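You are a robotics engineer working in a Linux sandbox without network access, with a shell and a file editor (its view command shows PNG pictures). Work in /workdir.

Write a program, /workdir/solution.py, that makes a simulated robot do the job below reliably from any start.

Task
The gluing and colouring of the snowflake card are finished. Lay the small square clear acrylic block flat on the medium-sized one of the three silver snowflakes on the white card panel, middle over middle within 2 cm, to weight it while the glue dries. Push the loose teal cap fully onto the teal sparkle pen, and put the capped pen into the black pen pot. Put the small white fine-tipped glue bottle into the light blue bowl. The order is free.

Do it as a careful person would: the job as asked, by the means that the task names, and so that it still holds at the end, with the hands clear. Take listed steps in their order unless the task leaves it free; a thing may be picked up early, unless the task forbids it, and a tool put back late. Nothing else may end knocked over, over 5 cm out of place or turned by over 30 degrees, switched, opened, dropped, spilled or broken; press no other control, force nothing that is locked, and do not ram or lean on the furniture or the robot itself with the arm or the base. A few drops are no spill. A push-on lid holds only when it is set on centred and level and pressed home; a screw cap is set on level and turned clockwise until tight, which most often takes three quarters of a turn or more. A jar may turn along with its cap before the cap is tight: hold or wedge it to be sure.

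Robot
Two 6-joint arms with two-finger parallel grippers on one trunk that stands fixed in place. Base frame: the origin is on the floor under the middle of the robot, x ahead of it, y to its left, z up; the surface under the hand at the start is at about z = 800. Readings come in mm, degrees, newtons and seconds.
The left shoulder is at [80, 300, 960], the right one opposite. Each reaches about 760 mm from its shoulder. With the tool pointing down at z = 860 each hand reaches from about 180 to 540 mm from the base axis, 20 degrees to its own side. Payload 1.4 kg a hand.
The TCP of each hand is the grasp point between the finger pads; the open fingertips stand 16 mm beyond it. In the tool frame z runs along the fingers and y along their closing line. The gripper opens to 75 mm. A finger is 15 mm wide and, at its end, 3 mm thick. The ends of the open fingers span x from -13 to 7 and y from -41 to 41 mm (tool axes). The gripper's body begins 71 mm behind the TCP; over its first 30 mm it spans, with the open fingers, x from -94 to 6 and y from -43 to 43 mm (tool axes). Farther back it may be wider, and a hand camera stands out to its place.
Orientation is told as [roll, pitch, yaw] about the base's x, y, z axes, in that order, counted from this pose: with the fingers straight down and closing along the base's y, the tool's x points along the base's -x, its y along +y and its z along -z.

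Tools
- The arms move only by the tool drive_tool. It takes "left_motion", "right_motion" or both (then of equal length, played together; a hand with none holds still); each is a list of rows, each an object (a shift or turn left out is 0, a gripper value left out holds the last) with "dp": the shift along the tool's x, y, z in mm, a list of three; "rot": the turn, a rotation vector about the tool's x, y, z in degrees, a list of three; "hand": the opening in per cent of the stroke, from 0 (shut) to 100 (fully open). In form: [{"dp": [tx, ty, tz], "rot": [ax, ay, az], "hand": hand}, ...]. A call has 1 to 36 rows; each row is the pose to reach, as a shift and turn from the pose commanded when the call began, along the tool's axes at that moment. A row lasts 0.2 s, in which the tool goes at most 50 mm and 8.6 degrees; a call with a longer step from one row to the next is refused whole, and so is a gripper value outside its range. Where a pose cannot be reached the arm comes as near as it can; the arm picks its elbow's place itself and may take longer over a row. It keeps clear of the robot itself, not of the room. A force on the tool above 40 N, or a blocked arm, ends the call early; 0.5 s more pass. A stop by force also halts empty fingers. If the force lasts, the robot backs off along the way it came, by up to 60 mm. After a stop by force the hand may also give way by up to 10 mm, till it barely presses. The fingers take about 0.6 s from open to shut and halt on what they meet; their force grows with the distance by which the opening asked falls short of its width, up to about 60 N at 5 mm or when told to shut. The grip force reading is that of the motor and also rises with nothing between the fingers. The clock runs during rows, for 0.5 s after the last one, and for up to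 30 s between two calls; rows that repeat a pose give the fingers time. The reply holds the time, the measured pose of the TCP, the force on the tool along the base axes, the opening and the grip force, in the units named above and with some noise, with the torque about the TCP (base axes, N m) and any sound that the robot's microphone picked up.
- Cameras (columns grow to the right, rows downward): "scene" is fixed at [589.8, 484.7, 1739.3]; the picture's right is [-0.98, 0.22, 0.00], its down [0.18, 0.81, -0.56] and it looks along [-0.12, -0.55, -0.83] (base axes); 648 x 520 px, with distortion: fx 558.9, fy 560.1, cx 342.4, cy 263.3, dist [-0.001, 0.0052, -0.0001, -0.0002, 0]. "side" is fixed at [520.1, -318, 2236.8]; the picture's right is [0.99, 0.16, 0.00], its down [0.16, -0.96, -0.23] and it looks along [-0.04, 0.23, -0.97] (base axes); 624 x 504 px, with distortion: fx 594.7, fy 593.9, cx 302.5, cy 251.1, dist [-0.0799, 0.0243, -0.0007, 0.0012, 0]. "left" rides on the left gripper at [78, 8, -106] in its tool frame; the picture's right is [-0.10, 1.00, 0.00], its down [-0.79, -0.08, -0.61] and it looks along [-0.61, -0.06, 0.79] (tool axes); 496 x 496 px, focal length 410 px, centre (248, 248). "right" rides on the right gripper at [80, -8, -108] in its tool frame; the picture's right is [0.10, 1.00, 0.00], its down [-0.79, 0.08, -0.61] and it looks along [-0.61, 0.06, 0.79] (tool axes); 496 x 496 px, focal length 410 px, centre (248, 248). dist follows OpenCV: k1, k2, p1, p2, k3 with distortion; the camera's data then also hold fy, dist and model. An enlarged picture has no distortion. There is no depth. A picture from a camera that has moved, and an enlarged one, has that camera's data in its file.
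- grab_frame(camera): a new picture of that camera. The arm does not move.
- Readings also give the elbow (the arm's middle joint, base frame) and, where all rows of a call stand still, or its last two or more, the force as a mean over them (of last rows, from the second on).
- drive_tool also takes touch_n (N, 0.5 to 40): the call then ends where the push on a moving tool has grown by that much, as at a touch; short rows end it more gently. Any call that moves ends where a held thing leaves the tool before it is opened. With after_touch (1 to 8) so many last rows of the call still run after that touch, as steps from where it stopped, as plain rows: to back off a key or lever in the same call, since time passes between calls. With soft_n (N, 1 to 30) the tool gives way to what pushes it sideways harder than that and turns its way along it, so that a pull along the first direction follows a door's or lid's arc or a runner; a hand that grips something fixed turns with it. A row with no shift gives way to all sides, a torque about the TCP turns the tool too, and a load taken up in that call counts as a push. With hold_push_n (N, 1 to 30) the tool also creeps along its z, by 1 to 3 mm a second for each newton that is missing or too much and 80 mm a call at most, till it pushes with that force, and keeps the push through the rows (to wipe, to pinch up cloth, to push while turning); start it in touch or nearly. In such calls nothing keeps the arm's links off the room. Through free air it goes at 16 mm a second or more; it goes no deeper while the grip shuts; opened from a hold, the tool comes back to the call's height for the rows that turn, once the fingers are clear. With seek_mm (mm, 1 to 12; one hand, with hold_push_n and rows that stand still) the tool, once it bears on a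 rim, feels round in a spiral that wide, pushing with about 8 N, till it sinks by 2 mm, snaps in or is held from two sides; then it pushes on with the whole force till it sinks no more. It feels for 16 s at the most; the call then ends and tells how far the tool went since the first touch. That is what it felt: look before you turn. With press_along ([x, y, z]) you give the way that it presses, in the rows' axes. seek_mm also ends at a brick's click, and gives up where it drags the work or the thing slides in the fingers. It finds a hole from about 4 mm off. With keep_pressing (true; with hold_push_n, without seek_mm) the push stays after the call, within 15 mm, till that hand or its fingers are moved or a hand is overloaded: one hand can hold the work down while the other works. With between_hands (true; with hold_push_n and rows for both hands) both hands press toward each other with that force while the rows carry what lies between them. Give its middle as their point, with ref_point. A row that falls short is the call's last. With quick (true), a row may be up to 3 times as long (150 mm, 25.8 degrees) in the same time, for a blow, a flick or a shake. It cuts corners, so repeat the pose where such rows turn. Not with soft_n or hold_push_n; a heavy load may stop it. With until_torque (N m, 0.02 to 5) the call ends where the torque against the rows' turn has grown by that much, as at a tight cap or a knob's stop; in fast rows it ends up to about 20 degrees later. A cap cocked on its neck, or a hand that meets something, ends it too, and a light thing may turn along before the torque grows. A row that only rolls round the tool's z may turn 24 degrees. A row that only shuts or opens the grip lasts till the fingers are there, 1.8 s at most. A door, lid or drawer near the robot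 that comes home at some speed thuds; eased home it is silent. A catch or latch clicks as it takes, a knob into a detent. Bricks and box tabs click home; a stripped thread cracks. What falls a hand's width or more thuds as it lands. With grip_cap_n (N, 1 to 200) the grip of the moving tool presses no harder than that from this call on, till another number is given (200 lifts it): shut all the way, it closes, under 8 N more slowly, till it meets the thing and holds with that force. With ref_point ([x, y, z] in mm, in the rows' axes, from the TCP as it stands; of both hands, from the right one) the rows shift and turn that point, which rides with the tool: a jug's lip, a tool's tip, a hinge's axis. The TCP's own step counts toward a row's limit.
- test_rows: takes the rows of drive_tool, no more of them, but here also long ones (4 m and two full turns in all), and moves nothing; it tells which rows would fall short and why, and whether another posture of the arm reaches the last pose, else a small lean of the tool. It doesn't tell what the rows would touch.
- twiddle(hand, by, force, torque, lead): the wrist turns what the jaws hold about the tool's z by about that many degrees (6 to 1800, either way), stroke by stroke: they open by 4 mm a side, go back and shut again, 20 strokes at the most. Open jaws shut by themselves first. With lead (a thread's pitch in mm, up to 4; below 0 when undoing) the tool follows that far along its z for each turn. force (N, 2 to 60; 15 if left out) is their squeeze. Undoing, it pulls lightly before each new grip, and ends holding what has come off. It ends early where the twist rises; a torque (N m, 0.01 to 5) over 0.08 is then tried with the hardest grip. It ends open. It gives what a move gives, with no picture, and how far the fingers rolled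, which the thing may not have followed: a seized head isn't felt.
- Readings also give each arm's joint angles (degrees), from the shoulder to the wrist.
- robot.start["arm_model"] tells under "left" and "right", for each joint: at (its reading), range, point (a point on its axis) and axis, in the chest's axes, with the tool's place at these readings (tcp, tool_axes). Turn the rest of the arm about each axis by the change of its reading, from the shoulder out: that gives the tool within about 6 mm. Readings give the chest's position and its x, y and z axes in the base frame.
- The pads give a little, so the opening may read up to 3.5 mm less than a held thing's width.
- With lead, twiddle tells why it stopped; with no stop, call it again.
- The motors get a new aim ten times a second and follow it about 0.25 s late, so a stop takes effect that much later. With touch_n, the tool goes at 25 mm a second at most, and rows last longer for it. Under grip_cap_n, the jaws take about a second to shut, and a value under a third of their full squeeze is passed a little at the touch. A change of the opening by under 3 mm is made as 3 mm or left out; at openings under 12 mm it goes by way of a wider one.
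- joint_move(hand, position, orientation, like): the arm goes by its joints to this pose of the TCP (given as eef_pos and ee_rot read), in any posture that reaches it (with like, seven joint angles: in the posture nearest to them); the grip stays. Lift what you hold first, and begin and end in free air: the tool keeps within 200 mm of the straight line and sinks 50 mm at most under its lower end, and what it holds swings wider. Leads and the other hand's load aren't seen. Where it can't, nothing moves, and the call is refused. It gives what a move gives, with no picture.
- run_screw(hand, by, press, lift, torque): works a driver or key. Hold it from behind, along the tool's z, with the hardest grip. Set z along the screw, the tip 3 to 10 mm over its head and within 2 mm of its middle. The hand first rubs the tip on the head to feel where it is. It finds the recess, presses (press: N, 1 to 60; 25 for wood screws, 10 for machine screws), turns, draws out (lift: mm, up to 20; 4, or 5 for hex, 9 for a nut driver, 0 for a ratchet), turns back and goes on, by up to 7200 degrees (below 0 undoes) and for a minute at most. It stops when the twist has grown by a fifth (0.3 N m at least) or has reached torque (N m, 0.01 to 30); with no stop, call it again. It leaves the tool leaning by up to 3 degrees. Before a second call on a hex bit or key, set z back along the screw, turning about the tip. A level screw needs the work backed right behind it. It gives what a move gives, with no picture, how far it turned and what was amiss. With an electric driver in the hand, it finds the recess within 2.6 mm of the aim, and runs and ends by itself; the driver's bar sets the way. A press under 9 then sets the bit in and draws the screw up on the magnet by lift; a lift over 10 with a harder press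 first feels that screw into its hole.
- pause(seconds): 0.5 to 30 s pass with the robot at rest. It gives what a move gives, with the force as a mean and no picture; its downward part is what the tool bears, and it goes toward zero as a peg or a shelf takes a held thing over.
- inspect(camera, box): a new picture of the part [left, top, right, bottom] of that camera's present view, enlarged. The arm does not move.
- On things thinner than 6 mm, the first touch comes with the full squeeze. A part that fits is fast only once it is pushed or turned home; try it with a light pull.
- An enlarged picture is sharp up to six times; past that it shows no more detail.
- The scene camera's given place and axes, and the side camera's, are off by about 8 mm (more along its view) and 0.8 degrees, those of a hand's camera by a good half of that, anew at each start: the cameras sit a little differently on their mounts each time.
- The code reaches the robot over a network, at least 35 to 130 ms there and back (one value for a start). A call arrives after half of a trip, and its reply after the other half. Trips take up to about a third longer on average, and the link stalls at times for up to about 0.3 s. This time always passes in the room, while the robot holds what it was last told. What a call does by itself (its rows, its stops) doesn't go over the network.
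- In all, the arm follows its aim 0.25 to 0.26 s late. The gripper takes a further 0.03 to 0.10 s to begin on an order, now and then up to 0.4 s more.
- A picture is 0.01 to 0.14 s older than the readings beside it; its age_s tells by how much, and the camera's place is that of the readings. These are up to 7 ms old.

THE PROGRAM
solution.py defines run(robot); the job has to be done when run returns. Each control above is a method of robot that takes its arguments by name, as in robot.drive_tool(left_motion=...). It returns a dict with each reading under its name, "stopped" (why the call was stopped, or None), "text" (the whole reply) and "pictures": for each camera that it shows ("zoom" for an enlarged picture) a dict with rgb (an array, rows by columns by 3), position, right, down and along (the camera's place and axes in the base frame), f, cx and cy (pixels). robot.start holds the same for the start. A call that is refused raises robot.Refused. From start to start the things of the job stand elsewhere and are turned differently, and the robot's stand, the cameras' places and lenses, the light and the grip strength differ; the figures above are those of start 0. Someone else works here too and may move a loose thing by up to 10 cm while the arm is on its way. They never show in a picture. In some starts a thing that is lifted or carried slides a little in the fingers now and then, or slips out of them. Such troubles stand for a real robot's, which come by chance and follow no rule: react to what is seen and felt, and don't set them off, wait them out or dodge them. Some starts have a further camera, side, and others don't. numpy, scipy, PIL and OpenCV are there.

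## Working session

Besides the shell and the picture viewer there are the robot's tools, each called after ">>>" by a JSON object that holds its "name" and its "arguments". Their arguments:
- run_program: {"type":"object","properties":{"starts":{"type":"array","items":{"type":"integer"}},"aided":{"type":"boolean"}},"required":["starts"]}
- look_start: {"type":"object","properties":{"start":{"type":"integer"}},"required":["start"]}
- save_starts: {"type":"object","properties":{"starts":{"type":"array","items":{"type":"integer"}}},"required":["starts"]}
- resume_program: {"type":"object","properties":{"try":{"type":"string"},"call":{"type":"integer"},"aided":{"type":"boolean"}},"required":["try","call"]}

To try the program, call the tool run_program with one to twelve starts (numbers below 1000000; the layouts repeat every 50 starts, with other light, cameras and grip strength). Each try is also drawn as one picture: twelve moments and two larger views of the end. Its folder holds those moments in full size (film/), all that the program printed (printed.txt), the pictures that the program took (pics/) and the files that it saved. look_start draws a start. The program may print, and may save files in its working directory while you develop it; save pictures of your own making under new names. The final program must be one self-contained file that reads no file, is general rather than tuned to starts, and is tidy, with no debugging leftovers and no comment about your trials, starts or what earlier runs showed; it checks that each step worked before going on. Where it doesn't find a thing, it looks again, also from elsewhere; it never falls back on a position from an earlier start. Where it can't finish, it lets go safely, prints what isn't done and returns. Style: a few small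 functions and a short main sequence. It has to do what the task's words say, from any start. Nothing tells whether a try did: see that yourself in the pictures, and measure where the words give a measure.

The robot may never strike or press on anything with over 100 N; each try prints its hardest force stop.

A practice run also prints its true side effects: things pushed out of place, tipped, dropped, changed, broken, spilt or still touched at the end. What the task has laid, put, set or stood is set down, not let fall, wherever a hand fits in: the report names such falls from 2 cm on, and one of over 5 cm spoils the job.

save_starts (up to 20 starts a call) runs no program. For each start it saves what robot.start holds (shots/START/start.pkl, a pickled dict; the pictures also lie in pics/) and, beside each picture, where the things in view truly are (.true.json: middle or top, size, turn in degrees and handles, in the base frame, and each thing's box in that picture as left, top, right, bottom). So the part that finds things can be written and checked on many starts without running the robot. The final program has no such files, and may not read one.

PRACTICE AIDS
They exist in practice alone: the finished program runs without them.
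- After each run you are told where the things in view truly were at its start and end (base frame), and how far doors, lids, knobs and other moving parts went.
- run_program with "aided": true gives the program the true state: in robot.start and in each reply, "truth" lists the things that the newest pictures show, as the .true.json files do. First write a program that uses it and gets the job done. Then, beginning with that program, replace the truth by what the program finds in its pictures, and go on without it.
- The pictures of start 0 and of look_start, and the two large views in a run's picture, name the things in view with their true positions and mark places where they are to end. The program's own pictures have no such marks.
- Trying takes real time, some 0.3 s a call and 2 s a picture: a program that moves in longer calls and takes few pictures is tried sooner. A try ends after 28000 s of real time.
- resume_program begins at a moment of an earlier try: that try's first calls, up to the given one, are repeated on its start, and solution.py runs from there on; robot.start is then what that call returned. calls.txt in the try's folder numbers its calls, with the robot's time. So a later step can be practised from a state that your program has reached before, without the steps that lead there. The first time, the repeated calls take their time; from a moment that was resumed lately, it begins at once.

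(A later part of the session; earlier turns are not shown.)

```bash
cd /workdir && cat src/25_things.py src/30_arm.py
```

```text
# ---------------------------------------------------------------- the things and how they look

def ramp(value, low, high):
    return np.clip((value - low) / (high - low), 0, 1)


def vivid(colour):
    return ramp(teal(colour), 0.12, 0.32) * ramp(abs(colour[..., 2] - colour[..., 1] + 0.06), 0.28, 0.14)


def shade(colour):
    """How much darker than most of its surroundings a colour is."""
    light = colour.mean(axis=2)
    return np.percentile(light, 70) - light


def black(colour):
    return ramp(shade(colour), 0.15, 0.7) * (1 - vivid(colour))


def red(colour):
    return ramp(-teal(colour), 0.4, 0.8)


def white(colour):
    neutral = ramp(abs(colour[..., 0] - colour[..., 2] - 0.02), 0.26, 0.1) * ramp(teal(colour), 0.15, 0.05)
    return neutral * ramp(colour.mean(axis=2), -0.9, -0.6)


def pale_blue(colour):
    return ramp(abs(teal(colour) - 0.19), 0.18, 0.06)


def clear(colour):
    return ramp(teal(colour), 0.2, 0.1) * ramp(colour.mean(axis=2), -1.2, -0.9)


def any_colour(colour):
    return np.ones(colour.shape[:2])


def rod(*rings):
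    """Points of a round body along x, from (x, radius) pairs."""
    return np.array([x * X + np.roll(radius * level(a), 1) for x, radius in rings for a in range(0, 360, 15)])


def post(*rings):
    """The same, along z."""
    return np.roll(rod(*rings), -1, axis=1)


def slab(half, *heights):
    return np.array(list(product((-half, half), (-half, half), heights)), float)


@dataclass(eq=False)
class Shape:
    """Convex parts, each with a test of its colour, round an origin so high over the table."""
    name: str
    height: float
    parts: list
    turns: range  # the headings in which it looks different
    enough: float  # the score from which it counts as seen

    def points(self):
        return np.vstack([points for points, _ in self.parts])


PEN_BUTT, PEN_SHOULDER, PEN_TIP, CAP_HALF, PEN_WIDTH = -70.0, 36.5, 70.0, 20.0, 11.0
BARREL = [(rod((PEN_BUTT, 5.3), (-54, 5.5)), black), (rod((-54, 5.5), (20.5, 5.5)), vivid),
          (rod((20.5, 5.5), (35.5, 5.5)), black)]
NIB = [(rod((PEN_SHOULDER, 3.3), (54, 3.1), (PEN_TIP, 0.2)), vivid)]
SLEEVE = rod((-CAP_HALF, 4.5), (1.5 - CAP_HALF, 5.3), (CAP_HALF, 5.3))  # its mouth is toward +x
PEN = Shape("pen", 5.5, BARREL + NIB, range(0, 360, 5), 0.3)
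CAPPED_PEN = Shape("capped pen", 5.5, BARREL + [((PEN_SHOULDER + CAP_HALF) * X - SLEEVE, vivid)], range(0, 360, 5), 0.3)
CAP = Shape("cap", 5.3, [(SLEEVE, vivid), (rod((CAP_HALF, 3.7)), any_colour)], range(0, 360, 12), 0.3)
STANDING_CAP = Shape("cap", CAP_HALF, [(SLEEVE @ turn(Y * 90).T, vivid)], range(1), 0.3)
BOTTLE = Shape("glue bottle", 12, [(rod((-27, 12), (20, 12), (27, 7)), white), (rod((27, 9), (41, 9)), white),
                                   (rod((41, 3.5), (60, 0.8)), any_colour)], range(0, 360, 10), 0.2)
BLOCK = Shape("block", 5, [(slab(23.6, -5, 5), clear), (slab(23.6, 5), clear)], range(0, 90, 6), 0.2)
BOWL = Shape("bowl", 41, [(post((-41, 24), (-30, 41), (-16, 51), (0, 55)), any_colour), (post((0, 55)), pale_blue)], range(1), 0.2)
POT = Shape("pen pot", 98, [(post((-98, 40), (0, 40)), black), (post((-98, 40), (-93, 40)), black),
                            (post((0, 40)), any_colour)], range(1), 0.1)
MARKER = Shape("marker", 138, [(post((-6, 9), (0, 9)), red), (post((-45, 9), (-6, 9)), any_colour)], range(1), 0.2)


@dataclass
class Sighting:
    shape: Shape
    pose: tuple
    score: float = 0.0

    def posts(self):
        """Upright cylinders (x, y, radius, top) that cover it."""
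        if self.shape is POT:
            return np.array([[*self.pose[0][:2], 48, TABLE + 178]])
        points = self.shape.points()
        radius, top = points[:, 1].max(), self.pose[0][2] + points[:, 2].max()
        if self.shape is BLOCK:
            middles, radius = slab(16, 0) * [1, 1, 0], 10
            middles = np.vstack([middles, middles * X, middles * Y])
        else:
            middles = np.linspace(points[:, 0].min() + radius, points[:, 0].max() - radius, 12)[:, None] * X
        return np.array([[x, y, radius, top] for x, y, _ in placed(self.pose, middles)])


def edge_field(image):
    """Each pixel's edge direction, as the cosine and sine of twice its angle, faded where it is weak."""
    dx, dy = (ndimage.gaussian_filter(image, (1.1, 1.1, 0), order=order) for order in ((0, 1, 0), (1, 0, 0)))
    field = np.dstack([(dx * dx - dy * dy).sum(axis=2), (2 * dx * dy).sum(axis=2)])
    return field / ((dx * dx + dy * dy).sum(axis=2, keepdims=True) + 0.035**2)


def silhouettes(shape, pose, eye, plane):
    """The parts' outlines, as cast from the eye on the plane through the pose, the farthest first."""
    outlines = []
    for points, test in shape.parts:
        rays = placed(pose, points) - eye
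        cast = eye + rays * ((pose[0] - eye) @ plane[2] / (rays @ plane[2]))[:, None] - pose[0]
        outlines.append((np.linalg.norm(rays.mean(axis=0)), cast @ plane[:2].T, test))
    return [outline[1:] for outline in sorted(outlines, key=lambda outline: -outline[0])]


def drawn(outlines, reach, step):
    """A picture of the outlines with one channel for each."""
    labels = np.zeros(2 * (2 * reach[::-1] + 1), np.uint8)
    for label, (points, _) in enumerate(outlines, 1):
        corners = np.rint(16 * (2 * (points / step + reach) + 0.5)).astype(np.int32)
        cv2.fillConvexPoly(labels, cv2.convexHull(corners), label, shift=4)
    return np.dstack([cv2.resize(np.float32(labels == label), None, fx=0.5, fy=0.5, interpolation=cv2.INTER_AREA)
                      for label in range(1, len(outlines) + 1)])


def match(view, shape, guess, half, step, turns, normal=Z, count=1):
    """The best fits of a shape's edges and colours, shifted from the guess within a plane and turned in it."""
    across = unit(np.cross(normal, guess[1][:, 0]))
    plane = np.array([np.cross(across, normal), across, normal])
    options = [turn(normal * angle) @ guess[1] for angle in turns]
    outlines = [silhouettes(shape, (guess[0], axes), view.pose[0], plane) for axes in options]
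    reach = np.max([abs(points).max(axis=0) for parts in outlines for points, _ in parts], axis=0)
    reach = (np.minimum(reach, 400) / step).astype(int) + 5
    places = patch(guess[0], half, step, *plane[:2])
    colour, seen = view.sample(patch(guess[0], (reach + np.array(places.shape[1::-1]) // 2) * step, step, *plane[:2]))
    edges = edge_field(colour) * seen[..., None]
    likeness = {test: np.float32(test(colour) * seen) for _, test in shape.parts}
    scores, drawn_edges = [], []
    for parts in outlines:
        drawing = drawn(parts, reach, step)
        lines = edge_field(0.3 * drawing)
        score = cv2.matchTemplate(edges, lines / np.linalg.norm(lines, axis=2).sum(), cv2.TM_CCORR)
        for test, image in likeness.items():
            area = drawing[..., [test is own for _, own in parts]].sum(axis=2)
            if area.sum() > 1:
                score *= cv2.matchTemplate(image, area / area.sum(), cv2.TM_CCORR)
        scores.append(score)
        drawn_edges.append(lines)
    best, which, found = np.max(scores, axis=0), np.argmax(scores, axis=0), []
    for _ in range(count):
        at = peak(best)
        whole = evenness(edges[at[0]:, at[1]:], drawn_edges[which[at]])
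        found.append(Sighting(shape, (places[at], options[which[at]]), best[at] * whole))
        best[np.linalg.norm(places - places[at], axis=2) < 30] = 0
    return found


def evenness(edges, lines):
    """Near 1 if all four quarters of the drawn lines are seen alike, near 0 if one is missing."""
    weight = np.linalg.norm(lines, axis=2)
    agreement = (edges[:len(lines), :lines.shape[1]] * lines).sum(axis=2)
    (row, column), (rows, columns) = ndimage.center_of_mass(weight), np.indices(weight.shape)
    quarter = (2 * (rows > row) + (columns > column)).ravel()
    shares = np.bincount(quarter, agreement.ravel()) / (np.bincount(quarter, weight.ravel()) + 1e-3)
    return np.sqrt(np.clip(shares.min() / max(shares.mean(), 1e-3), 0.05, 1))


def on_table(shape, point, heading=0.0):
    return at_height(point, TABLE + shape.height), turn(Z * heading)


def search(view, shape, near, half, count=1):
    return match(view, shape, on_table(shape, near), half, 2.0, shape.turns, count=count)


def refine(view, sighting):
    turns = np.arange(-7, 8) if len(sighting.shape.turns) > 1 else [0]
    closer = match(view, sighting.shape, sighting.pose, 14, 1.0, turns)[0]
    final = match(view, closer.shape, closer.pose, 3, 0.5, np.multiply(turns, 0.25))[0]
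    return Sighting(closer.shape, final.pose, closer.score)


def triangulate(views, shape, pose):
    """The pose of a pen or cap in the air, fitted in turn to views from two sides."""
    shape = replace(shape, parts=[(points, any_colour if test is black else test) for points, test in shape.parts])
    for half, step, angle in ((12, 0.7, 2.5), (4, 0.4, 1.0), (1.5, 0.25, 0.3)):
        for view in views:
            axis = pose[1][:, 0]
            normal = unit(np.cross(axis, np.cross(view.pose[0] - pose[0], axis)))
            found = match(view, shape, pose, half, step, angle * np.arange(-4, 5), normal)[0]
            pose = found.pose
    return found
# ---------------------------------------------------------------- the arms

FULL_OPENING = 75.0
FINGERTIPS = np.array([[6.0, -39.0, 16.0], [6.0, 39.0, 16.0]])
TRUNK = np.array([[0, y, 135, 905] for y in range(-400, 401, 50)], float)
TABLE_TOP = np.array([[500, 0, 2000, TABLE + 5]])


@lru_cache
def hand_points(opening):
    """Points all over the hand and its camera, in tool axes."""
    points = []
    for z in range(16, -57, -12):
        for x in np.linspace(7, max(-94, -5 - 1.05 * (16 - z) - 1.3 * max(0, -27 - z)), 8):
            points += [(x, s * (opening / 2 + t), z) for s in (-1, 1) for t in (0, 3 + 0.3 * (16 - z))]
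    points += product(np.linspace(-94, 6, 8), np.linspace(-45, 45, 7), (-71, -86, -101))
    points += [(-44, 0, z) + 33 * level(a) for z in range(-120, -201, -20) for a in range(0, 360, 30)]
    points += [(x, y, -120) for x in range(-10, 80, 10) for y in (-10, 10)]
    points += [(89 + x, y, z - 120) for x, z in ((17, 2), (-17, -2), (2, -17), (-2, 17)) for y in (-22, 0, 22)]
    return np.array(points, float)


def gap_to(balls, posts):
    """The least gap between balls (x, y, z, radius) and upright cylinders (x, y, radius, top)."""
    beside = cdist(balls[:, :2], posts[:, :2]) - posts[:, 2]
    return (np.maximum(beside, balls[:, 2:3] - posts[:, 3]) - balls[:, 3:]).min()


def gap_between(balls, others):
    return (cdist(balls[:, :3], others[:, :3]) - balls[:, 3:] - others[:, 3]).min()


def as_row(step):
    return {"dp": list(step[:3]), "rot": list(step[3:])}


def eased(count):
    t = np.arange(1, count + 1) / count
    return t * t * (3 - 2 * t)


class Arm:
    """One arm, worked in true poses: its readings are corrected by what calibration found."""

    def __init__(self, robot, name, readings):
        self.robot, self.name, self.side, self.readings = robot, name, SIDES[name], readings
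        self.mount = compose(inverse(self.read_pose()), camera_pose(robot.start["pictures"][name]))
        self.home = self.read_pose()
        self.errors = np.zeros(24)  # joint offsets, sag, and the offsets of tool, camera and shoulder
        self.grey = np.full(3, 170.0)
        self.held = None  # what it holds, with its pose in tool axes
        self.partner = None

    def read_pose(self):
        axes = Rotation.from_euler("xyz", self.readings[self.name + "_ee_rot"], degrees=True).as_matrix()
        return np.array(self.readings[self.name + "_eef_pos"], float), axes @ TOOL_DOWN

    def to_true(self, read):
        q = solve_joints(self.side, read)[0]
        levers = np.array([[1, 0.6, 0.25], [0, 1, 0.4], [0, 0, 1]]) @ np.sin(link_angles(q))
        bent = q + self.errors[:6] + np.r_[0, self.errors[6:9] * levers, 0, 0]
        tool = nudge(read, difference(forward(self.side, q), forward(self.side, bent)))
        return shifted(nudge(tool, self.errors[9:15]), self.errors[21:])

    def to_read(self, true):
        return compose(true, compose(inverse(self.to_true(true)), true))

    def pose(self):
        return self.to_true(self.read_pose())

    def opening(self):
        return self.readings[self.name + "_grip_width"]

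    def room(self, pose):
        return solve_joints(self.side, self.to_read(pose))[1]

    def corrected(self, picture):
        tool = self.to_true(compose(camera_pose(picture), inverse(self.mount)))
        return compose(tool, nudge(self.mount, self.errors[15:21]))

    def holding(self):
        """The pose of what it holds."""
        return compose(self.pose(), self.held.pose)

    def carrying(self, pose):
        """The hand's pose that puts what it holds at this pose."""
        return compose(pose, inverse(self.held.pose))

    def balls(self, pose, opening=None):
        """Balls that cover the forearm, the hand and what it holds."""
        points = hand_points(round(self.opening() if opening is None else opening))
        if self.held:
            points = np.vstack([points, placed(self.held.pose, self.held.shape.points()[::3])])
        elbow, wrist, joint = arm_points(self.side, solve_joints(self.side, pose)[0])
        outward = np.cross(joint - wrist, np.cross(Z, joint - [60, 300 * self.side, 0]))
        links = np.vstack([np.linspace(elbow, wrist, 8), joint, joint - 65 * unit(outward)])
        return np.vstack([np.c_[placed(pose, points), np.zeros(len(points))], np.c_[links, np.full(len(links), 42)]])

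    def clearance(self, pose, posts, opening=None):
        return gap_to(self.balls(pose, opening), np.vstack([TRUNK, posts]))

    def drive(self, steps, **options):
        """Run rows, given as steps from the present aim. A stop of the call is Trouble."""
        self.call([as_row(step) for step in steps], **options)
        if self.readings["stopped"]:
            raise Trouble(f"{self.name} hand: {self.readings['stopped']}")

    def call(self, rows, **options):
        self.readings.update(self.robot.drive_tool(**{self.name + "_motion": rows}, **options))

    def grip(self, opening, force=200):
        self.call([{"hand": min(100.0, 100 * opening / FULL_OPENING)}], grip_cap_n=force)

    def step(self, goal, speed=60):
        """One straight move from where the hand is read to be, which also takes out its lag."""
        step = difference(self.read_pose(), self.to_read(goal))
        rows = max(np.linalg.norm(step[:3]) / (0.2 * speed), np.linalg.norm(step[3:]) / 4)
        self.drive([step * t for t in eased(min(int(rows) + 1, 36))])

    def shift(self, vector, speed=25):
        """Move the aim without turning it, which leaves the wrist's friction undisturbed."""
        rows = int(np.linalg.norm(vector) / (0.2 * speed)) + 2
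        self.drive([np.r_[vector @ self.pose()[1] * t, 0, 0, 0] for t in eased(rows)])

    def settle(self, goal, within=1.2, tries=5):
        for _ in range(tries):
            miss = difference(self.pose(), goal)
            if np.linalg.norm(miss[:3]) < within and np.linalg.norm(miss[3:]) < 0.5 * within:
                break
            self.step(goal)

    def slide(self, goal, stops=(0.3, 0.7, 1.0), speed=60):
        """Go along a straight line, coming back onto it at each stop."""
        start = self.pose()
        for t in stops:
            self.step(nudge(start, difference(start, goal) * t), speed)

    def joint_path(self, poses):
        joints = [solve_joints(self.side, self.to_read(pose))[0] for pose in poses]
        return np.vstack([np.linspace(a, b, int(abs(b - a).max() / 2.5) + 2) for a, b in zip(joints, joints[1:])])

    def route(self, goal, posts):
        """A joint path to the goal that keeps off the posts, the table and the other arm, rising only as needed."""
        start, routes = self.pose(), []
        other = self.partner.balls(self.partner.pose())
        groups = [TRUNK, TABLE_TOP, *posts[:, None]]

        def gaps(pose):
            balls = self.balls(pose)
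            return np.array([gap_between(balls, other), *(gap_to(balls, group) for group in groups)])

        wanted = np.minimum(25, np.minimum(gaps(start), gaps(goal)) - 3)
        for first, last in sorted(product((0, 50, 110, 180, 260), repeat=2), key=sum):
            path = self.joint_path([start, self.raised(start, first), self.raised(goal, last), goal])
            least = np.min([gaps(self.to_true(forward(self.side, q))) for q in path], axis=0)
            if (least >= wanted).all():
                return path
            routes.append((least[least < wanted].min(), path))
        gap, path = max(routes, key=lambda route: route[0])
        if gap < 5:
            raise Trouble(f"the {self.name} hand finds no free way")
        return path

    def raised(self, pose, height):
        """The pose so much higher, its fingers swung forward as far as the arm needs for that."""
        hinge = level(bearing(pose[0] - [60, 300 * self.side, 0]) - 90)
        options = [(pose[0] + Z * height, turn(hinge * swing) @ pose[1]) for swing in range(0, 50, 10)]
        return next((option for option in options if height and self.room(option) > 3), pose)

    def travel(self, goal, posts, speed=160):
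        poses = [forward(self.side, q) for q in self.route(goal, posts)]
        legs = [difference(a, b) for a, b in zip(poses, poses[1:])]
        clock = np.cumsum([0] + [max(np.linalg.norm(leg[:3]) / min(0.2 * speed, 30), np.linalg.norm(leg[3:]) / 5, 1e-3)
                                 for leg in legs])
        places = np.interp(eased(int(clock[-1]) + 2) * clock[-1], clock, np.arange(len(clock)))
        rows = [nudge(poses[int(t)], legs[min(int(t), len(legs) - 1)] * (t % 1)) for t in places]
        base = self.read_pose()
        for first in range(0, len(rows), 36):
            self.drive([difference(base, row) for row in rows[first:first + 36]])
            base = rows[first:first + 36][-1]
        self.settle(goal, within=4, tries=2)

    def park(self, posts):
        """Wait out of the way; with a load, well over the table."""
        place = np.array([440.0, 220 * self.side, 1130] if self.held else [290.0, 340 * self.side, 1090])
        if np.linalg.norm(self.pose()[0] - place) > 15:
            self.travel((place, attitude(0, 55)), posts)

    def view(self, picture):
        return View(picture, self.corrected(picture), self.grey)


class FixedCamera:
    """A camera in the room, with the correction to its given pose."""

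    def __init__(self, robot, name):
        self.robot, self.name = robot, name
        self.error, self.grey = np.zeros(6), np.full(3, 170.0)

    def view(self, picture):
        return View(picture, nudge(camera_pose(picture), self.error), self.grey)


def look(camera, points=None):
    """A new view from an arm's or a fixed camera, enlarged to show the points if any are given."""
    robot, name = camera.robot, camera.name
    if points is None:
        return camera.view(robot.grab_frame(camera=name)["pictures"][name])
    whole = camera.view(robot.start["pictures"][name])
    if isinstance(camera, Arm):
        whole.pose = compose(camera.pose(), nudge(camera.mount, camera.errors[15:21]))
    size = np.array(whole.picture["rgb"].shape[1::-1])
    pixels = whole.project(np.reshape(points, (-1, 3))).clip(0, size)
    half = size * np.clip((np.ptp(pixels, axis=0) / size).max(), 1 / 6, 1) / 2
    middle = np.clip((pixels.min(axis=0) + pixels.max(axis=0)) / 2, half, size - half)
    box = [int(round(v)) for v in (*(middle - half), *(middle + half))]
    return camera.view(robot.inspect(camera=name, box=box)["pictures"]["zoom"])
```

```bash
cd /workdir && cat src/40_calib.py src/50_bench.py
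```

```text
# ---------------------------------------------------------------- calibration

ERROR_SPREAD = np.r_[0.3, 0.4, 0.5, 2.5, 2, 2.5, [0.3] * 3, [1.2] * 3, 0.3, 0.3, 0.8, 4, 4, 7, [0.3] * 3, [30] * 3]
VIEW_SPREAD = np.r_[np.full(3, 1.0), np.full(3, 0.15)]


def viewpoints(arm, target, posts):
    """Free poses, each as unlike the earlier ones as can be, whose camera looks down on the target."""
    ahead, options = bearing(target - [60, 300 * arm.side, 0]), []
    for swing, pitch, roll, aside, distance in product(range(-60, 61, 20), (45, 55, 65, 75, 85), range(-90, 91, 30),
                                                       (-0.3, 0, 0.3), (220, 280, 340, 400)):
        axes = attitude(ahead + swing, pitch, roll)
        sight = axes @ arm.mount[1] @ unit(np.array([aside, -0.36, 1]))
        pose = target - distance * sight - axes @ arm.mount[0], axes
        if sight[2] < -0.45 and pose[0][2] > TABLE + 85:
            q, room = solve_joints(arm.side, pose)
            if room > 6:
                options.append((pose, q))
    joints = np.array([q for _, q in options]) * [2, 1, 1, 1, 1.5, 0.7]
    novelty = 1000 - np.linalg.norm(joints - joints.mean(axis=0), axis=1)
    while novelty.max() > 0:
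        best = np.argmax(novelty)
        if arm.clearance(options[best][0], posts) > 40:
            yield options[best][0]
            novelty = np.minimum(novelty, np.linalg.norm(joints - joints[best], axis=1))
        novelty[best] = 0


def survey_mat(arm, flake, posts):
    """Pictures of the mat from varied postures, each with the camera's pose over the mat."""
    pictures, sightings = [], []
    for pose in islice(viewpoints(arm, flake, posts), 14):
        arm.travel(pose, posts)
        view = look(arm)
        pictures.append(view.picture)
        over_mat = pose_over_mat(view, flake)
        if over_mat is not None:
            sightings.append((view.picture, over_mat))
            arm.grey = mat_colour(view, flake)
        if len(sightings) == 6:
            break
    arm.park(posts)
    if len(sightings) < 3:
        raise Trouble(f"the {arm.name} camera does not make out the mat")
    return sightings, fingertip_pixels(pictures)


def calibrate(arms, surveys, flake):
    """Fit each arm's errors so that its camera poses agree with the mat. Gives the mat's pose."""

    def misfit(x):
        mat, parts = (at_height(x, CARD), turn(Z * x[2])), [x[2:3] / 1.0]
        for arm, (sightings, tips), errors in zip(arms, surveys, x[3:].reshape(len(arms), -1)):
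            arm.errors = errors
            own_view = View(sightings[0][0], nudge(arm.mount, errors[15:21]), arm.grey)
            parts += [errors / ERROR_SPREAD, (arm.to_true(arm.home)[0] - arm.home[0]) / 2]
            parts += [(own_view.project(FINGERTIPS) - tips).ravel()]
            parts += [difference(arm.corrected(picture), compose(mat, over_mat)) / VIEW_SPREAD
                      for picture, over_mat in sightings]
        return np.concatenate(parts)

    x = least_squares(misfit, np.r_[flake[:2], np.zeros(1 + len(arms) * len(ERROR_SPREAD))]).x
    x = least_squares(misfit, x, loss="soft_l1", f_scale=2).x
    misfit(x)
    return at_height(x, CARD), turn(Z * x[2])


def calibrate_fixed(camera, mat):
    view = look(camera, patch(mat[0], 200, 200))
    over_mat = pose_over_mat(view, mat[0])
    if over_mat is not None:
        camera.error = difference(camera_pose(view.picture), compose(mat, over_mat))
    camera.grey = mat_colour(view, mat[0])


# ---------------------------------------------------------------- finding things

class Bench:
    """The robot at its table, and where it has last seen each thing."""

    def __init__(self, robot):
        readings = dict(robot.start)
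        self.left, self.right = self.arms = [Arm(robot, name, readings) for name in SIDES]
        self.left.partner, self.right.partner = self.right, self.left
        self.cameras = [FixedCamera(robot, name) for name in ("scene", "side") if name in robot.start["pictures"]]
        self.seen, self.tiles = {}, {}
        self.flake = None

    def posts(self, *without):
        return np.vstack([np.zeros((0, 4)), *(s.posts() for name, s in self.seen.items() if name not in without)])

    def park(self):
        for arm in self.arms:
            arm.park(self.posts())

    def lookouts(self):
        """Cameras with the table in view: first those in the room, then that of each free hand, held high."""
        yield from self.cameras
        for arm in self.arms:
            for (reach, pitch), swing in product(((330, 82), (440, 62)), (20, -15, -45)):
                pose = [60, 300 * arm.side, 1045] + reach * level(swing * arm.side), attitude(swing * arm.side, pitch)
                if not arm.held and arm.room(pose) > 3 and arm.clearance(pose, self.posts()) > 20:
                    arm.partner.park(self.posts())
                    arm.travel(pose, self.posts())
                    yield arm

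    def hidden(self, camera, view, guess):
        """Whether another thing is known to be at that place or in front of it, or an arm is in the way."""
        sight = np.vstack([at_height(guess.pose[0], TABLE), np.linspace(guess.pose[0], view.pose[0], 100)])
        sight = np.c_[sight, np.zeros(len(sight))]
        return (gap_to(sight, np.vstack([TRUNK, self.posts(guess.shape.name)])) < 2
                or any(gap_between(sight, arm.balls(arm.pose())) < 12 for arm in self.arms if arm is not camera))

    def guesses(self, camera, shapes):
        """The likeliest places for a thing on the part of the table that the arms reach, tile by tile."""
        rough, whole = [], isinstance(camera, Arm) and look(camera)
        for tile in product(self.flake[0] + [-240, -30], range(-375, 376, 250)):
            key = camera, tile, self.left.readings["time"]
            view = self.tiles[key] = whole or self.tiles.get(key) or look(camera, patch(at_height(tile, TABLE), 190, 190))
            rough += [(guess, view) for shape in shapes for guess in search(view, shape, tile, (105, 125), 2)]
        rough = [(guess, view) for guess, view in rough if not self.hidden(camera, view, guess)]
        rough.sort(key=lambda pair: -pair[0].score)
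        return sorted((refine(view, guess) for guess, view in rough[:5]), key=lambda guess: -guess.score)

    def sightings(self, *shapes):
        """Places where the thing may be, the likeliest of each camera first, each checked in an enlarged picture."""
        for camera in self.lookouts():
            guesses = self.guesses(camera, shapes)
            checked = [inspect(camera, guess) for guess in guesses[:3]
                       if guess.score > max(0.5 * guess.shape.enough, 0.65 * guesses[0].score)]
            yield from sorted(filter(None, checked), key=lambda sighting: -sighting.score)

    def find(self, *shapes):
        """Look for a thing, first where it was, and note its place."""
        last = self.seen.get(shapes[0].name)
        found = last and last.shape in shapes and inspect(self.cameras[0], last)
        if not found:
            self.park()
            found = next(self.sightings(*shapes), None)
        if not found:
            self.seen.pop(shapes[0].name, None)
            raise Trouble(f"the {shapes[0].name} is not to be seen")
        self.seen[found.shape.name] = found
        return found


def inspect(camera, guess):
    """The thing as an enlarged picture of the guessed place shows it, or None."""
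    view = look(camera, placed(guess.pose, guess.shape.points()) + 25 * slab(1, 0)[:, None])
    found = refine(view, search(view, guess.shape, guess.pose[0], 16)[0])
    return found if found.score > found.shape.enough else None


def get_ready(bench):
    """Clear the view, find the card, calibrate arms and cameras on the mat and see where the things are."""
    for arm in bench.arms:
        arm.step(shifted(arm.pose(), Z * (TABLE + 190 - arm.pose()[0][2])), speed=120)
    bench.park()
    for camera in bench.lookouts():
        flake, score = find_flake(look(camera), [620, 0], (330, 400))
        if score > 0.055:
            bench.flake = flake
            break
    else:
        raise Trouble("the snowflake card is not to be seen")
    for camera in bench.cameras:
        calibrate_fixed(camera, (flake, np.eye(3)))
    roughly = bench.find(POT).posts() + [0, 0, 20, 0]
    mat = calibrate(bench.arms, [survey_mat(arm, flake, roughly) for arm in bench.arms], flake)
    bench.flake = mat[0]
    for camera in bench.cameras:
        calibrate_fixed(camera, mat)
    for shapes in ([POT], [BOWL], [PEN], [BOTTLE], [BLOCK], [STANDING_CAP, CAP]):
        with suppress(Trouble):
            bench.find(*shapes)
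```

```bash
cd /workdir && cat src/60_handling.py src/70_pen.py
```

```text
# ---------------------------------------------------------------- picking up and setting down

@dataclass
class Grasp:
    """A way to take a thing, told in the thing's own frame."""
    arm: Arm
    heading: float
    pitch: float
    along: float  # from the thing's origin to the fingertips, along the hand's heading
    merit: float = 0.0
    height: float = 1.5  # of the hand's lowest point over the table

    def pose(self, sighting):
        heading = bearing(sighting.pose[1][:, 0]) + self.heading
        axes = attitude(heading, self.pitch)
        point = sighting.pose[0] + self.along * level(heading) - 10 * axes[:, 2]
        return at_height(point, TABLE + self.height - (hand_points(0) @ axes[2]).min()), axes

    def hover(self, sighting):
        """The pose from which the hand's camera looks down on it as steeply as it can with all of it in view."""
        pose = nudge(self.pose(sighting), np.r_[-85 * Z, 0, 0, 0])
        points = placed(inverse(pose), placed(sighting.pose, sighting.shape.points())) - self.arm.mount[0]
        return nudge(pose, np.r_[X * (points[:, 0] + 0.22 * points[:, 2]).max(), 0, 0, 0])


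def best_grasp(bench, sighting, grasps, opening):
    posts, rated = bench.posts(sighting.shape.name), []
    for grasp in grasps:
        arm, pose, hover = grasp.arm, grasp.pose(sighting), grasp.hover(sighting)
        room = min(arm.room(p) for p in (pose, hover, shifted(pose, 40 * Z)))
        if room > 3:
            gap = min(arm.clearance(pose, posts, opening), arm.clearance(shifted(pose, 40 * Z), posts, opening),
                      arm.clearance(hover, posts, FULL_OPENING))
            rated.append((grasp.merit + min(room, 12) + min(gap, 30) + 3 * min(gap, 8), gap, grasp))
    if not rated or max(rated, key=lambda option: option[0])[1] < -8:
        raise Trouble(f"no hand can get at the {sighting.shape.name}")
    return max(rated, key=lambda option: option[0])[2]


def check_hold(arm, width):
    if not width - 4.5 < arm.opening() < width + 4:
        raise Trouble(f"the {arm.name} hand does not hold the {arm.held.shape.name}")


def pick_up(bench, shapes, grasps_for, width, force):
    """Find a thing, look at it again from close by, grip it and lift it. Gives the arm that has it."""
    opening = min(width + 24, FULL_OPENING)
    sighting = bench.find(*shapes)
    name = sighting.shape.name
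    for _ in range(3):
        grasp = best_grasp(bench, sighting, grasps_for(sighting), opening)
        arm = grasp.arm
        arm.partner.park(bench.posts())
        arm.grip(FULL_OPENING)
        arm.travel(grasp.hover(sighting), bench.posts())
        view, before = look(arm), sighting
        sighting = refine(view, match(view, before.shape, before.pose, 24, 1.5, range(-15, 16, 5)[:len(before.shape.turns)])[0])
        if sighting.score < sighting.shape.enough:
            arm.park(bench.posts())
            del bench.seen[name]
            sighting = bench.find(*shapes)
        elif np.linalg.norm(sighting.pose[0] - before.pose[0]) < 12:
            break
        bench.seen[name] = sighting
    else:
        raise Trouble(f"the {name} does not stay where it was seen")
    pose = grasp.pose(sighting)
    arm.grip(opening)
    arm.slide(shifted(pose, 35 * Z), (0.5, 1))
    arm.slide(pose, (0.4, 0.8, 1), speed=40)
    arm.settle(pose, within=1.5, tries=2)
    arm.grip(0, force)
    arm.held = Sighting(sighting.shape, between_fingers(compose(inverse(arm.pose()), sighting.pose)))
    del bench.seen[name]
    check_hold(arm, width)
    arm.slide(shifted(pose, 40 * Z), (0.4, 1), speed=50)
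    check_hold(arm, width)
    return arm


def between_fingers(pose):
    """A pose in tool axes as the closing fingers leave it: centred, and square to them."""
    nearest = pose[1][:, np.argmax(abs(pose[1][1, :2]))]
    return pose[0] * [1, 0, 1], turn_onto(nearest, Y * np.sign(nearest[1])) @ pose[1]


def let_go(arm, back, extra=12):
    """Open just enough and draw the fingers away by that shift."""
    arm.grip(arm.opening() + extra)
    arm.held = None
    arm.slide(shifted(arm.pose(), back), (0.3, 1))


# ---------------------------------------------------------------- the glue and the block

BOTTLE_WIDTH, BLOCK_WIDTH = 24.0, 48.0


def put_glue_in_bowl(bench):
    def grasps(sighting):
        return [Grasp(arm, heading, pitch, 0, 20 * (arm is bench.right) - abs(pitch - 65) / 4 - heading / 30, 3)
                for arm, heading, pitch in product(bench.arms, (0, 180), range(45, 91, 5))]

    bench.find(BOWL)
    arm = pick_up(bench, [BOTTLE], grasps, BOTTLE_WIDTH, 12)
    bowl = bench.find(BOWL)
    options = [arm.carrying((at_height(bowl.pose[0], TABLE + 25) - 9 * level(heading), turn(Z * heading) @ turn(Y * -10)))
               for heading in range(0, 360, 10)]
    posts = bench.posts(BOWL.name)
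    pose = max(options, key=lambda p: min(arm.room(p), arm.room(shifted(p, 55 * Z)), arm.clearance(p, posts), 40))
    if arm.room(pose) < 0:
        raise Trouble("the bowl is out of reach")
    arm.travel(shifted(pose, 55 * Z), bench.posts())
    check_hold(arm, BOTTLE_WIDTH)
    arm.slide(pose, (0.5, 0.85, 1), speed=40)
    let_go(arm, 60 * Z)
    bench.park()


def block_on_flake(bench, arm, held):
    """The hand's pose that sets the block, so held, down on the snowflake, and what that pose is worth."""
    ahead, options = bearing(bench.flake - [60, 300 * arm.side, 0]), []
    points = np.vstack([hand_points(48), placed(held, BLOCK.points())])
    pitch = np.degrees(np.arcsin(held[1][2, 2] * -1))
    for short, tilt, swing in product((0, 3, 6, 9, 12), range(0, 9, 2), (0, -15, 15, -30, 30)):
        if pitch - tilt < 37.5:
            continue
        axes = attitude(ahead + swing, pitch - tilt)
        pose = at_height(bench.flake - short * level(ahead) - axes @ held[0], CARD + 1 - (points @ axes[2]).min()), axes
        room = solve_joints(arm.side, arm.to_read(pose))[1]
        if room > 3:
            gap = arm.clearance(pose, bench.posts(BLOCK.name), FULL_OPENING)
            options.append((min(gap, 25) + min(room, 10) / 2 - 2 * short - tilt - abs(swing) / 10, pose))
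            if gap > 25 and room > 10:
                break
    return max(options, key=lambda option: option[0], default=(-999, None))


def lay_block_on_flake(bench):
    def grasps(sighting):
        options = []
        for arm, pitch, along in product(bench.arms, (42, 46, 52, 60), (-15, -8, 0)):
            held = compose(inverse(Grasp(arm, 0, pitch, along).pose(sighting)), sighting.pose)
            merit = block_on_flake(bench, arm, held)[0] + along / 3 + pitch / 5
            options += [Grasp(arm, heading, pitch, along, merit) for heading in range(0, 360, 90) if merit > -500]
        return options

    arm = pick_up(bench, [BLOCK], grasps, BLOCK_WIDTH, 30)
    pose = block_on_flake(bench, arm, arm.held.pose)[1]
    if pose is None:
        raise Trouble("the snowflake is out of reach")
    back = 35 * Z - 20 * level(bearing(pose[1][:, 2]))
    arm.travel(shifted(pose, back), bench.posts())
    check_hold(arm, BLOCK_WIDTH)
    arm.slide(shifted(pose, 8 * Z), (0.6, 1), speed=40)
    arm.slide(pose, (0.6, 1), speed=30)
    let_go(arm, back, extra=16)
    bench.park()


# ---------------------------------------------------------------- the pen and its cap

PEN_ALONG_FINGERS = np.array([1.5, 0.0, 42.0]), turn(Y * -82)
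CAP_ON_PEN = (PEN_SHOULDER + CAP_HALF) * X, turn(Y * 180)
NIB_LENGTH = PEN_TIP - PEN_SHOULDER
PEN_GAPE = 36


def backed(pose, away):
    return nudge(pose, np.r_[away, 0, 0, 0])


def hold_options(arm, held, pen, away):
    """The hand's poses, rolled round the pen, that hold it at this pose and can go back by away."""
    for roll in range(0, 360, 15):
        pose = compose(nudge(pen, np.r_[0, 0, 0, X * roll]), inverse(held))
        q, room = solve_joints(arm.side, pose)
        if room > 8 and solve_joints(arm.side, backed(pose, away))[1] > 8:
            across = unit(np.cross(pen[1][:, 0], compose(pose, arm.mount)[0] - pen[0]))
            strain = max(abs(q[4] - 90) - (60 if arm.name == "left" else 35), 0)
            yield min(room, 20) / 2 - strain / 3 + 2 * np.cross(across, pen[1][:, 0])[2], pose, across


def meeting(bench, holds, aways, gape):
    """Poses in which both hands have the pen, each by its hold, and their cameras see it from two sides."""
    posts, pairs = bench.posts(), []
    for x, y, z, heading in product((0, 40), (-80, -40, 0, 40), (980, 1030, 1080), (50, 60, 70, 85)):
        pen = np.array([max(bench.flake[0] - 265, 400) + x, y, z]), turn(Z * heading)
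        options = [list(hold_options(arm, held, pen, away)) for arm, held, away in zip(bench.arms, holds, aways)]
        pairs += [(a[0] + b[0] - 20 * (a[2] @ b[2]) ** 2 - z / 50, a[1], b[1]) for a, b in product(*options)]
    for _, *poses in sorted(pairs, key=lambda pair: -pair[0]):
        hands = [placed(pose, hand_points(opening)) for pose, opening in zip(poses, (PEN_WIDTH, gape))]
        if cdist(*hands).min() > 12 and all(arm.clearance(backed(pose, away * t), posts) > 25
                                            for arm, pose, away in zip(bench.arms, poses, aways) for t in (0, 1)):
            return poses
    raise Trouble("the hands find no room to meet")


def pick_up_pen(bench):
    def grasps(sighting):
        ways = [*product([0], range(70, 111, 10), (10, 25)), *product([180], range(50, 91, 10), (-20, -30))]
        return [Grasp(bench.left, heading, pitch, along, -abs(pitch - 80) / 5) for heading, pitch, along in ways]

    pick_up(bench, [PEN], grasps, PEN_WIDTH, 30)


def hand_over_pen(bench):
    """The right hand takes the pen from the left by its butt, so that it points along the fingers."""
    left, right = bench.arms
    aways = -60 * Z, -80 * PEN_ALONG_FINGERS[1][:, 0]
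    giving, taking = meeting(bench, (left.held.pose, PEN_ALONG_FINGERS), aways, PEN_GAPE)
    left.travel(giving, bench.posts())
    right.grip(PEN_GAPE)
    right.travel(backed(taking, aways[1]), bench.posts())
    left.settle(giving)
    check_hold(left, PEN_WIDTH)
    right.slide(taking, (0.4, 0.8, 1), speed=50)
    right.settle(taking)
    right.grip(0)
    right.held = Sighting(PEN, between_fingers(compose(inverse(right.pose()), left.holding())))
    check_hold(right, PEN_WIDTH)
    let_go(left, giving[1] @ aways[0], extra=25)
    bench.park()


def pick_up_cap(bench):
    def grasps(sighting):
        return [Grasp(bench.left, heading, pitch, 0, -abs(pitch - 63) / 2, 24)
                for heading in range(-90, 91, 10) for pitch in (50, 57, 63, 70)]

    left = pick_up(bench, [STANDING_CAP], grasps, PEN_WIDTH, 35)
    left.held = Sighting(CAP, nudge(left.held.pose, np.r_[0, 0, 0, Y * 90]))


def cap_offset(bench):
    """Look with both hands' cameras how each holds its part. Gives the way from the cap's seat to its mouth."""
    views = look(bench.right), look(bench.left)
    for arm, shape in zip(bench.arms, (CAP, PEN_POINT)):
        check_hold(arm, PEN_WIDTH)
        found = triangulate(views, shape, arm.holding())
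        if found.score < 0.15:
            raise Trouble(f"the {shape.name} is not seen in the {arm.name} hand")
        arm.held.pose = compose(inverse(arm.pose()), found.pose)
    return placed(bench.left.holding(), CAP_HALF * X) - placed(bench.right.holding(), PEN_SHOULDER * X)


def pen_before_cap(bench, gap):
    """The right hand's pose that has the pen in line with the cap, so far from being seated."""
    seat, axes = compose(bench.left.holding(), inverse(CAP_ON_PEN)), bench.right.holding()[1]
    return bench.right.carrying((placed(seat, -gap * X), turn_onto(axes[:, 0], seat[1][:, 0]) @ axes))


def thread_pen_into_cap(bench):
    """Bring the hands together, and steer the nib into the cap by eye until the cap nearly touches its seat."""
    left, right = bench.arms
    holds = compose(left.held.pose, inverse(CAP_ON_PEN)), right.held.pose
    pose = meeting(bench, holds, (10 * holds[0][1][:, 0], -60 * holds[1][1][:, 0]), PEN_WIDTH)[0]
    left.travel(pose, bench.posts())
    right.travel(pen_before_cap(bench, 62), bench.posts())
    cap_offset(bench)
    right.settle(pen_before_cap(bench, 50), within=2, tries=3)
    for _ in range(25):
        offset, axis = cap_offset(bench), right.holding()[1][:, 0]
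        gap = offset @ axis
        aside = offset - gap * axis
        CAPLOG(bench,gap,aside)
        if gap < NIB_LENGTH and np.linalg.norm(aside) > 4:
            right.shift((gap - NIB_LENGTH - 12) * axis)
        elif gap < 4:
            return
        else:
            lined_up = gap < NIB_LENGTH or np.linalg.norm(aside) < 1.3
            right.shift(0.8 * aside + min(gap - (1 if lined_up else NIB_LENGTH + 4), 9) * axis)
    raise Trouble("the nib does not go into the cap")


def press_together(bench, forces):
    """Aim each joint past its place by just what it yields, so that the hands push without shifting."""
    axis, motions = bench.right.holding()[1][:, 0], {}
    for arm in bench.arms:
        q = solve_joints(arm.side, arm.read_pose())[0]
        give = yielding(arm.side, arm.read_pose(), -arm.side * axis)
        aims = [forward(arm.side, q + give * force) for force in forces]
        motions[arm.name + "_motion"] = [as_row(difference(aims[0], aim)) for aim in aims[1:]]
    bench.left.readings.update(bench.left.robot.drive_tool(**motions))
    return "snap" in bench.left.readings["text"]


def push_cap_home(bench):
    """Press harder and harder until the cap snaps on, then ease off and look whether it sits."""
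    for force in range(5, 36, 5):
        snapped = press_together(bench, np.linspace(force - 5, force, 4))
        LOG('push',force,snapped)
        if snapped or bench.left.readings["stopped"]:
            break
    press_together(bench, np.linspace(force, 0, 10))
    offset = cap_offset(bench)
    CAPLOG(bench,0,offset)
    if not snapped or np.linalg.norm(offset) > 3:
        raise Trouble("the cap does not snap on")
    left, right = bench.arms
    left.held = Sighting(CAPPED_PEN, compose(inverse(left.pose()), right.holding()))
    let_go(right, -70 * right.holding()[1][:, 0], extra=25)
    right.park(bench.posts())


def put_pen_in_pot(bench):
    """Lower the pen butt first into the free middle of the pot, past the thick marker that stands near it."""
    left = bench.left
    pot = bench.find(POT)
    middle = at_height(pot.pose[0], MAT - PEN_BUTT)
    view = look(bench.cameras[0], placed(pot.pose, post((-20, 50), (60, 50))))
    marker = match(view, MARKER, on_table(MARKER, middle), 22, 1.0, [0])[0]
    free = level(bearing(middle - marker.pose[0])) * (marker.score > MARKER.enough)
    LOG('marker',marker.score,free)
    options = [left.carrying((middle + 4 * free + 8 * Z, turn(Z * heading) @ turn(Y * -90))) for heading in range(0, 360, 10)]
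    pose = max(options, key=lambda p: min(left.room(p), left.room(shifted(p, 190 * Z)), 15) - 3 * abs(p[1][:, 1] @ free))
    if min(left.room(pose), left.room(shifted(pose, 190 * Z))) < 0:
        raise Trouble("the pen pot is out of reach")
    left.travel(shifted(pose, 190 * Z + 4 * free), bench.posts())
    check_hold(left, PEN_WIDTH)
    for height, aside in ((150, 4), (120, 4), (90, 3), (60, 2), (30, 0), (12, 0), (0, 0)):
        left.settle(shifted(pose, height * Z + aside * free), within=2, tries=3)
        POTLOG(bench,height)
    let_go(left, 70 * Z, extra=6)
    left.park(bench.posts())
```

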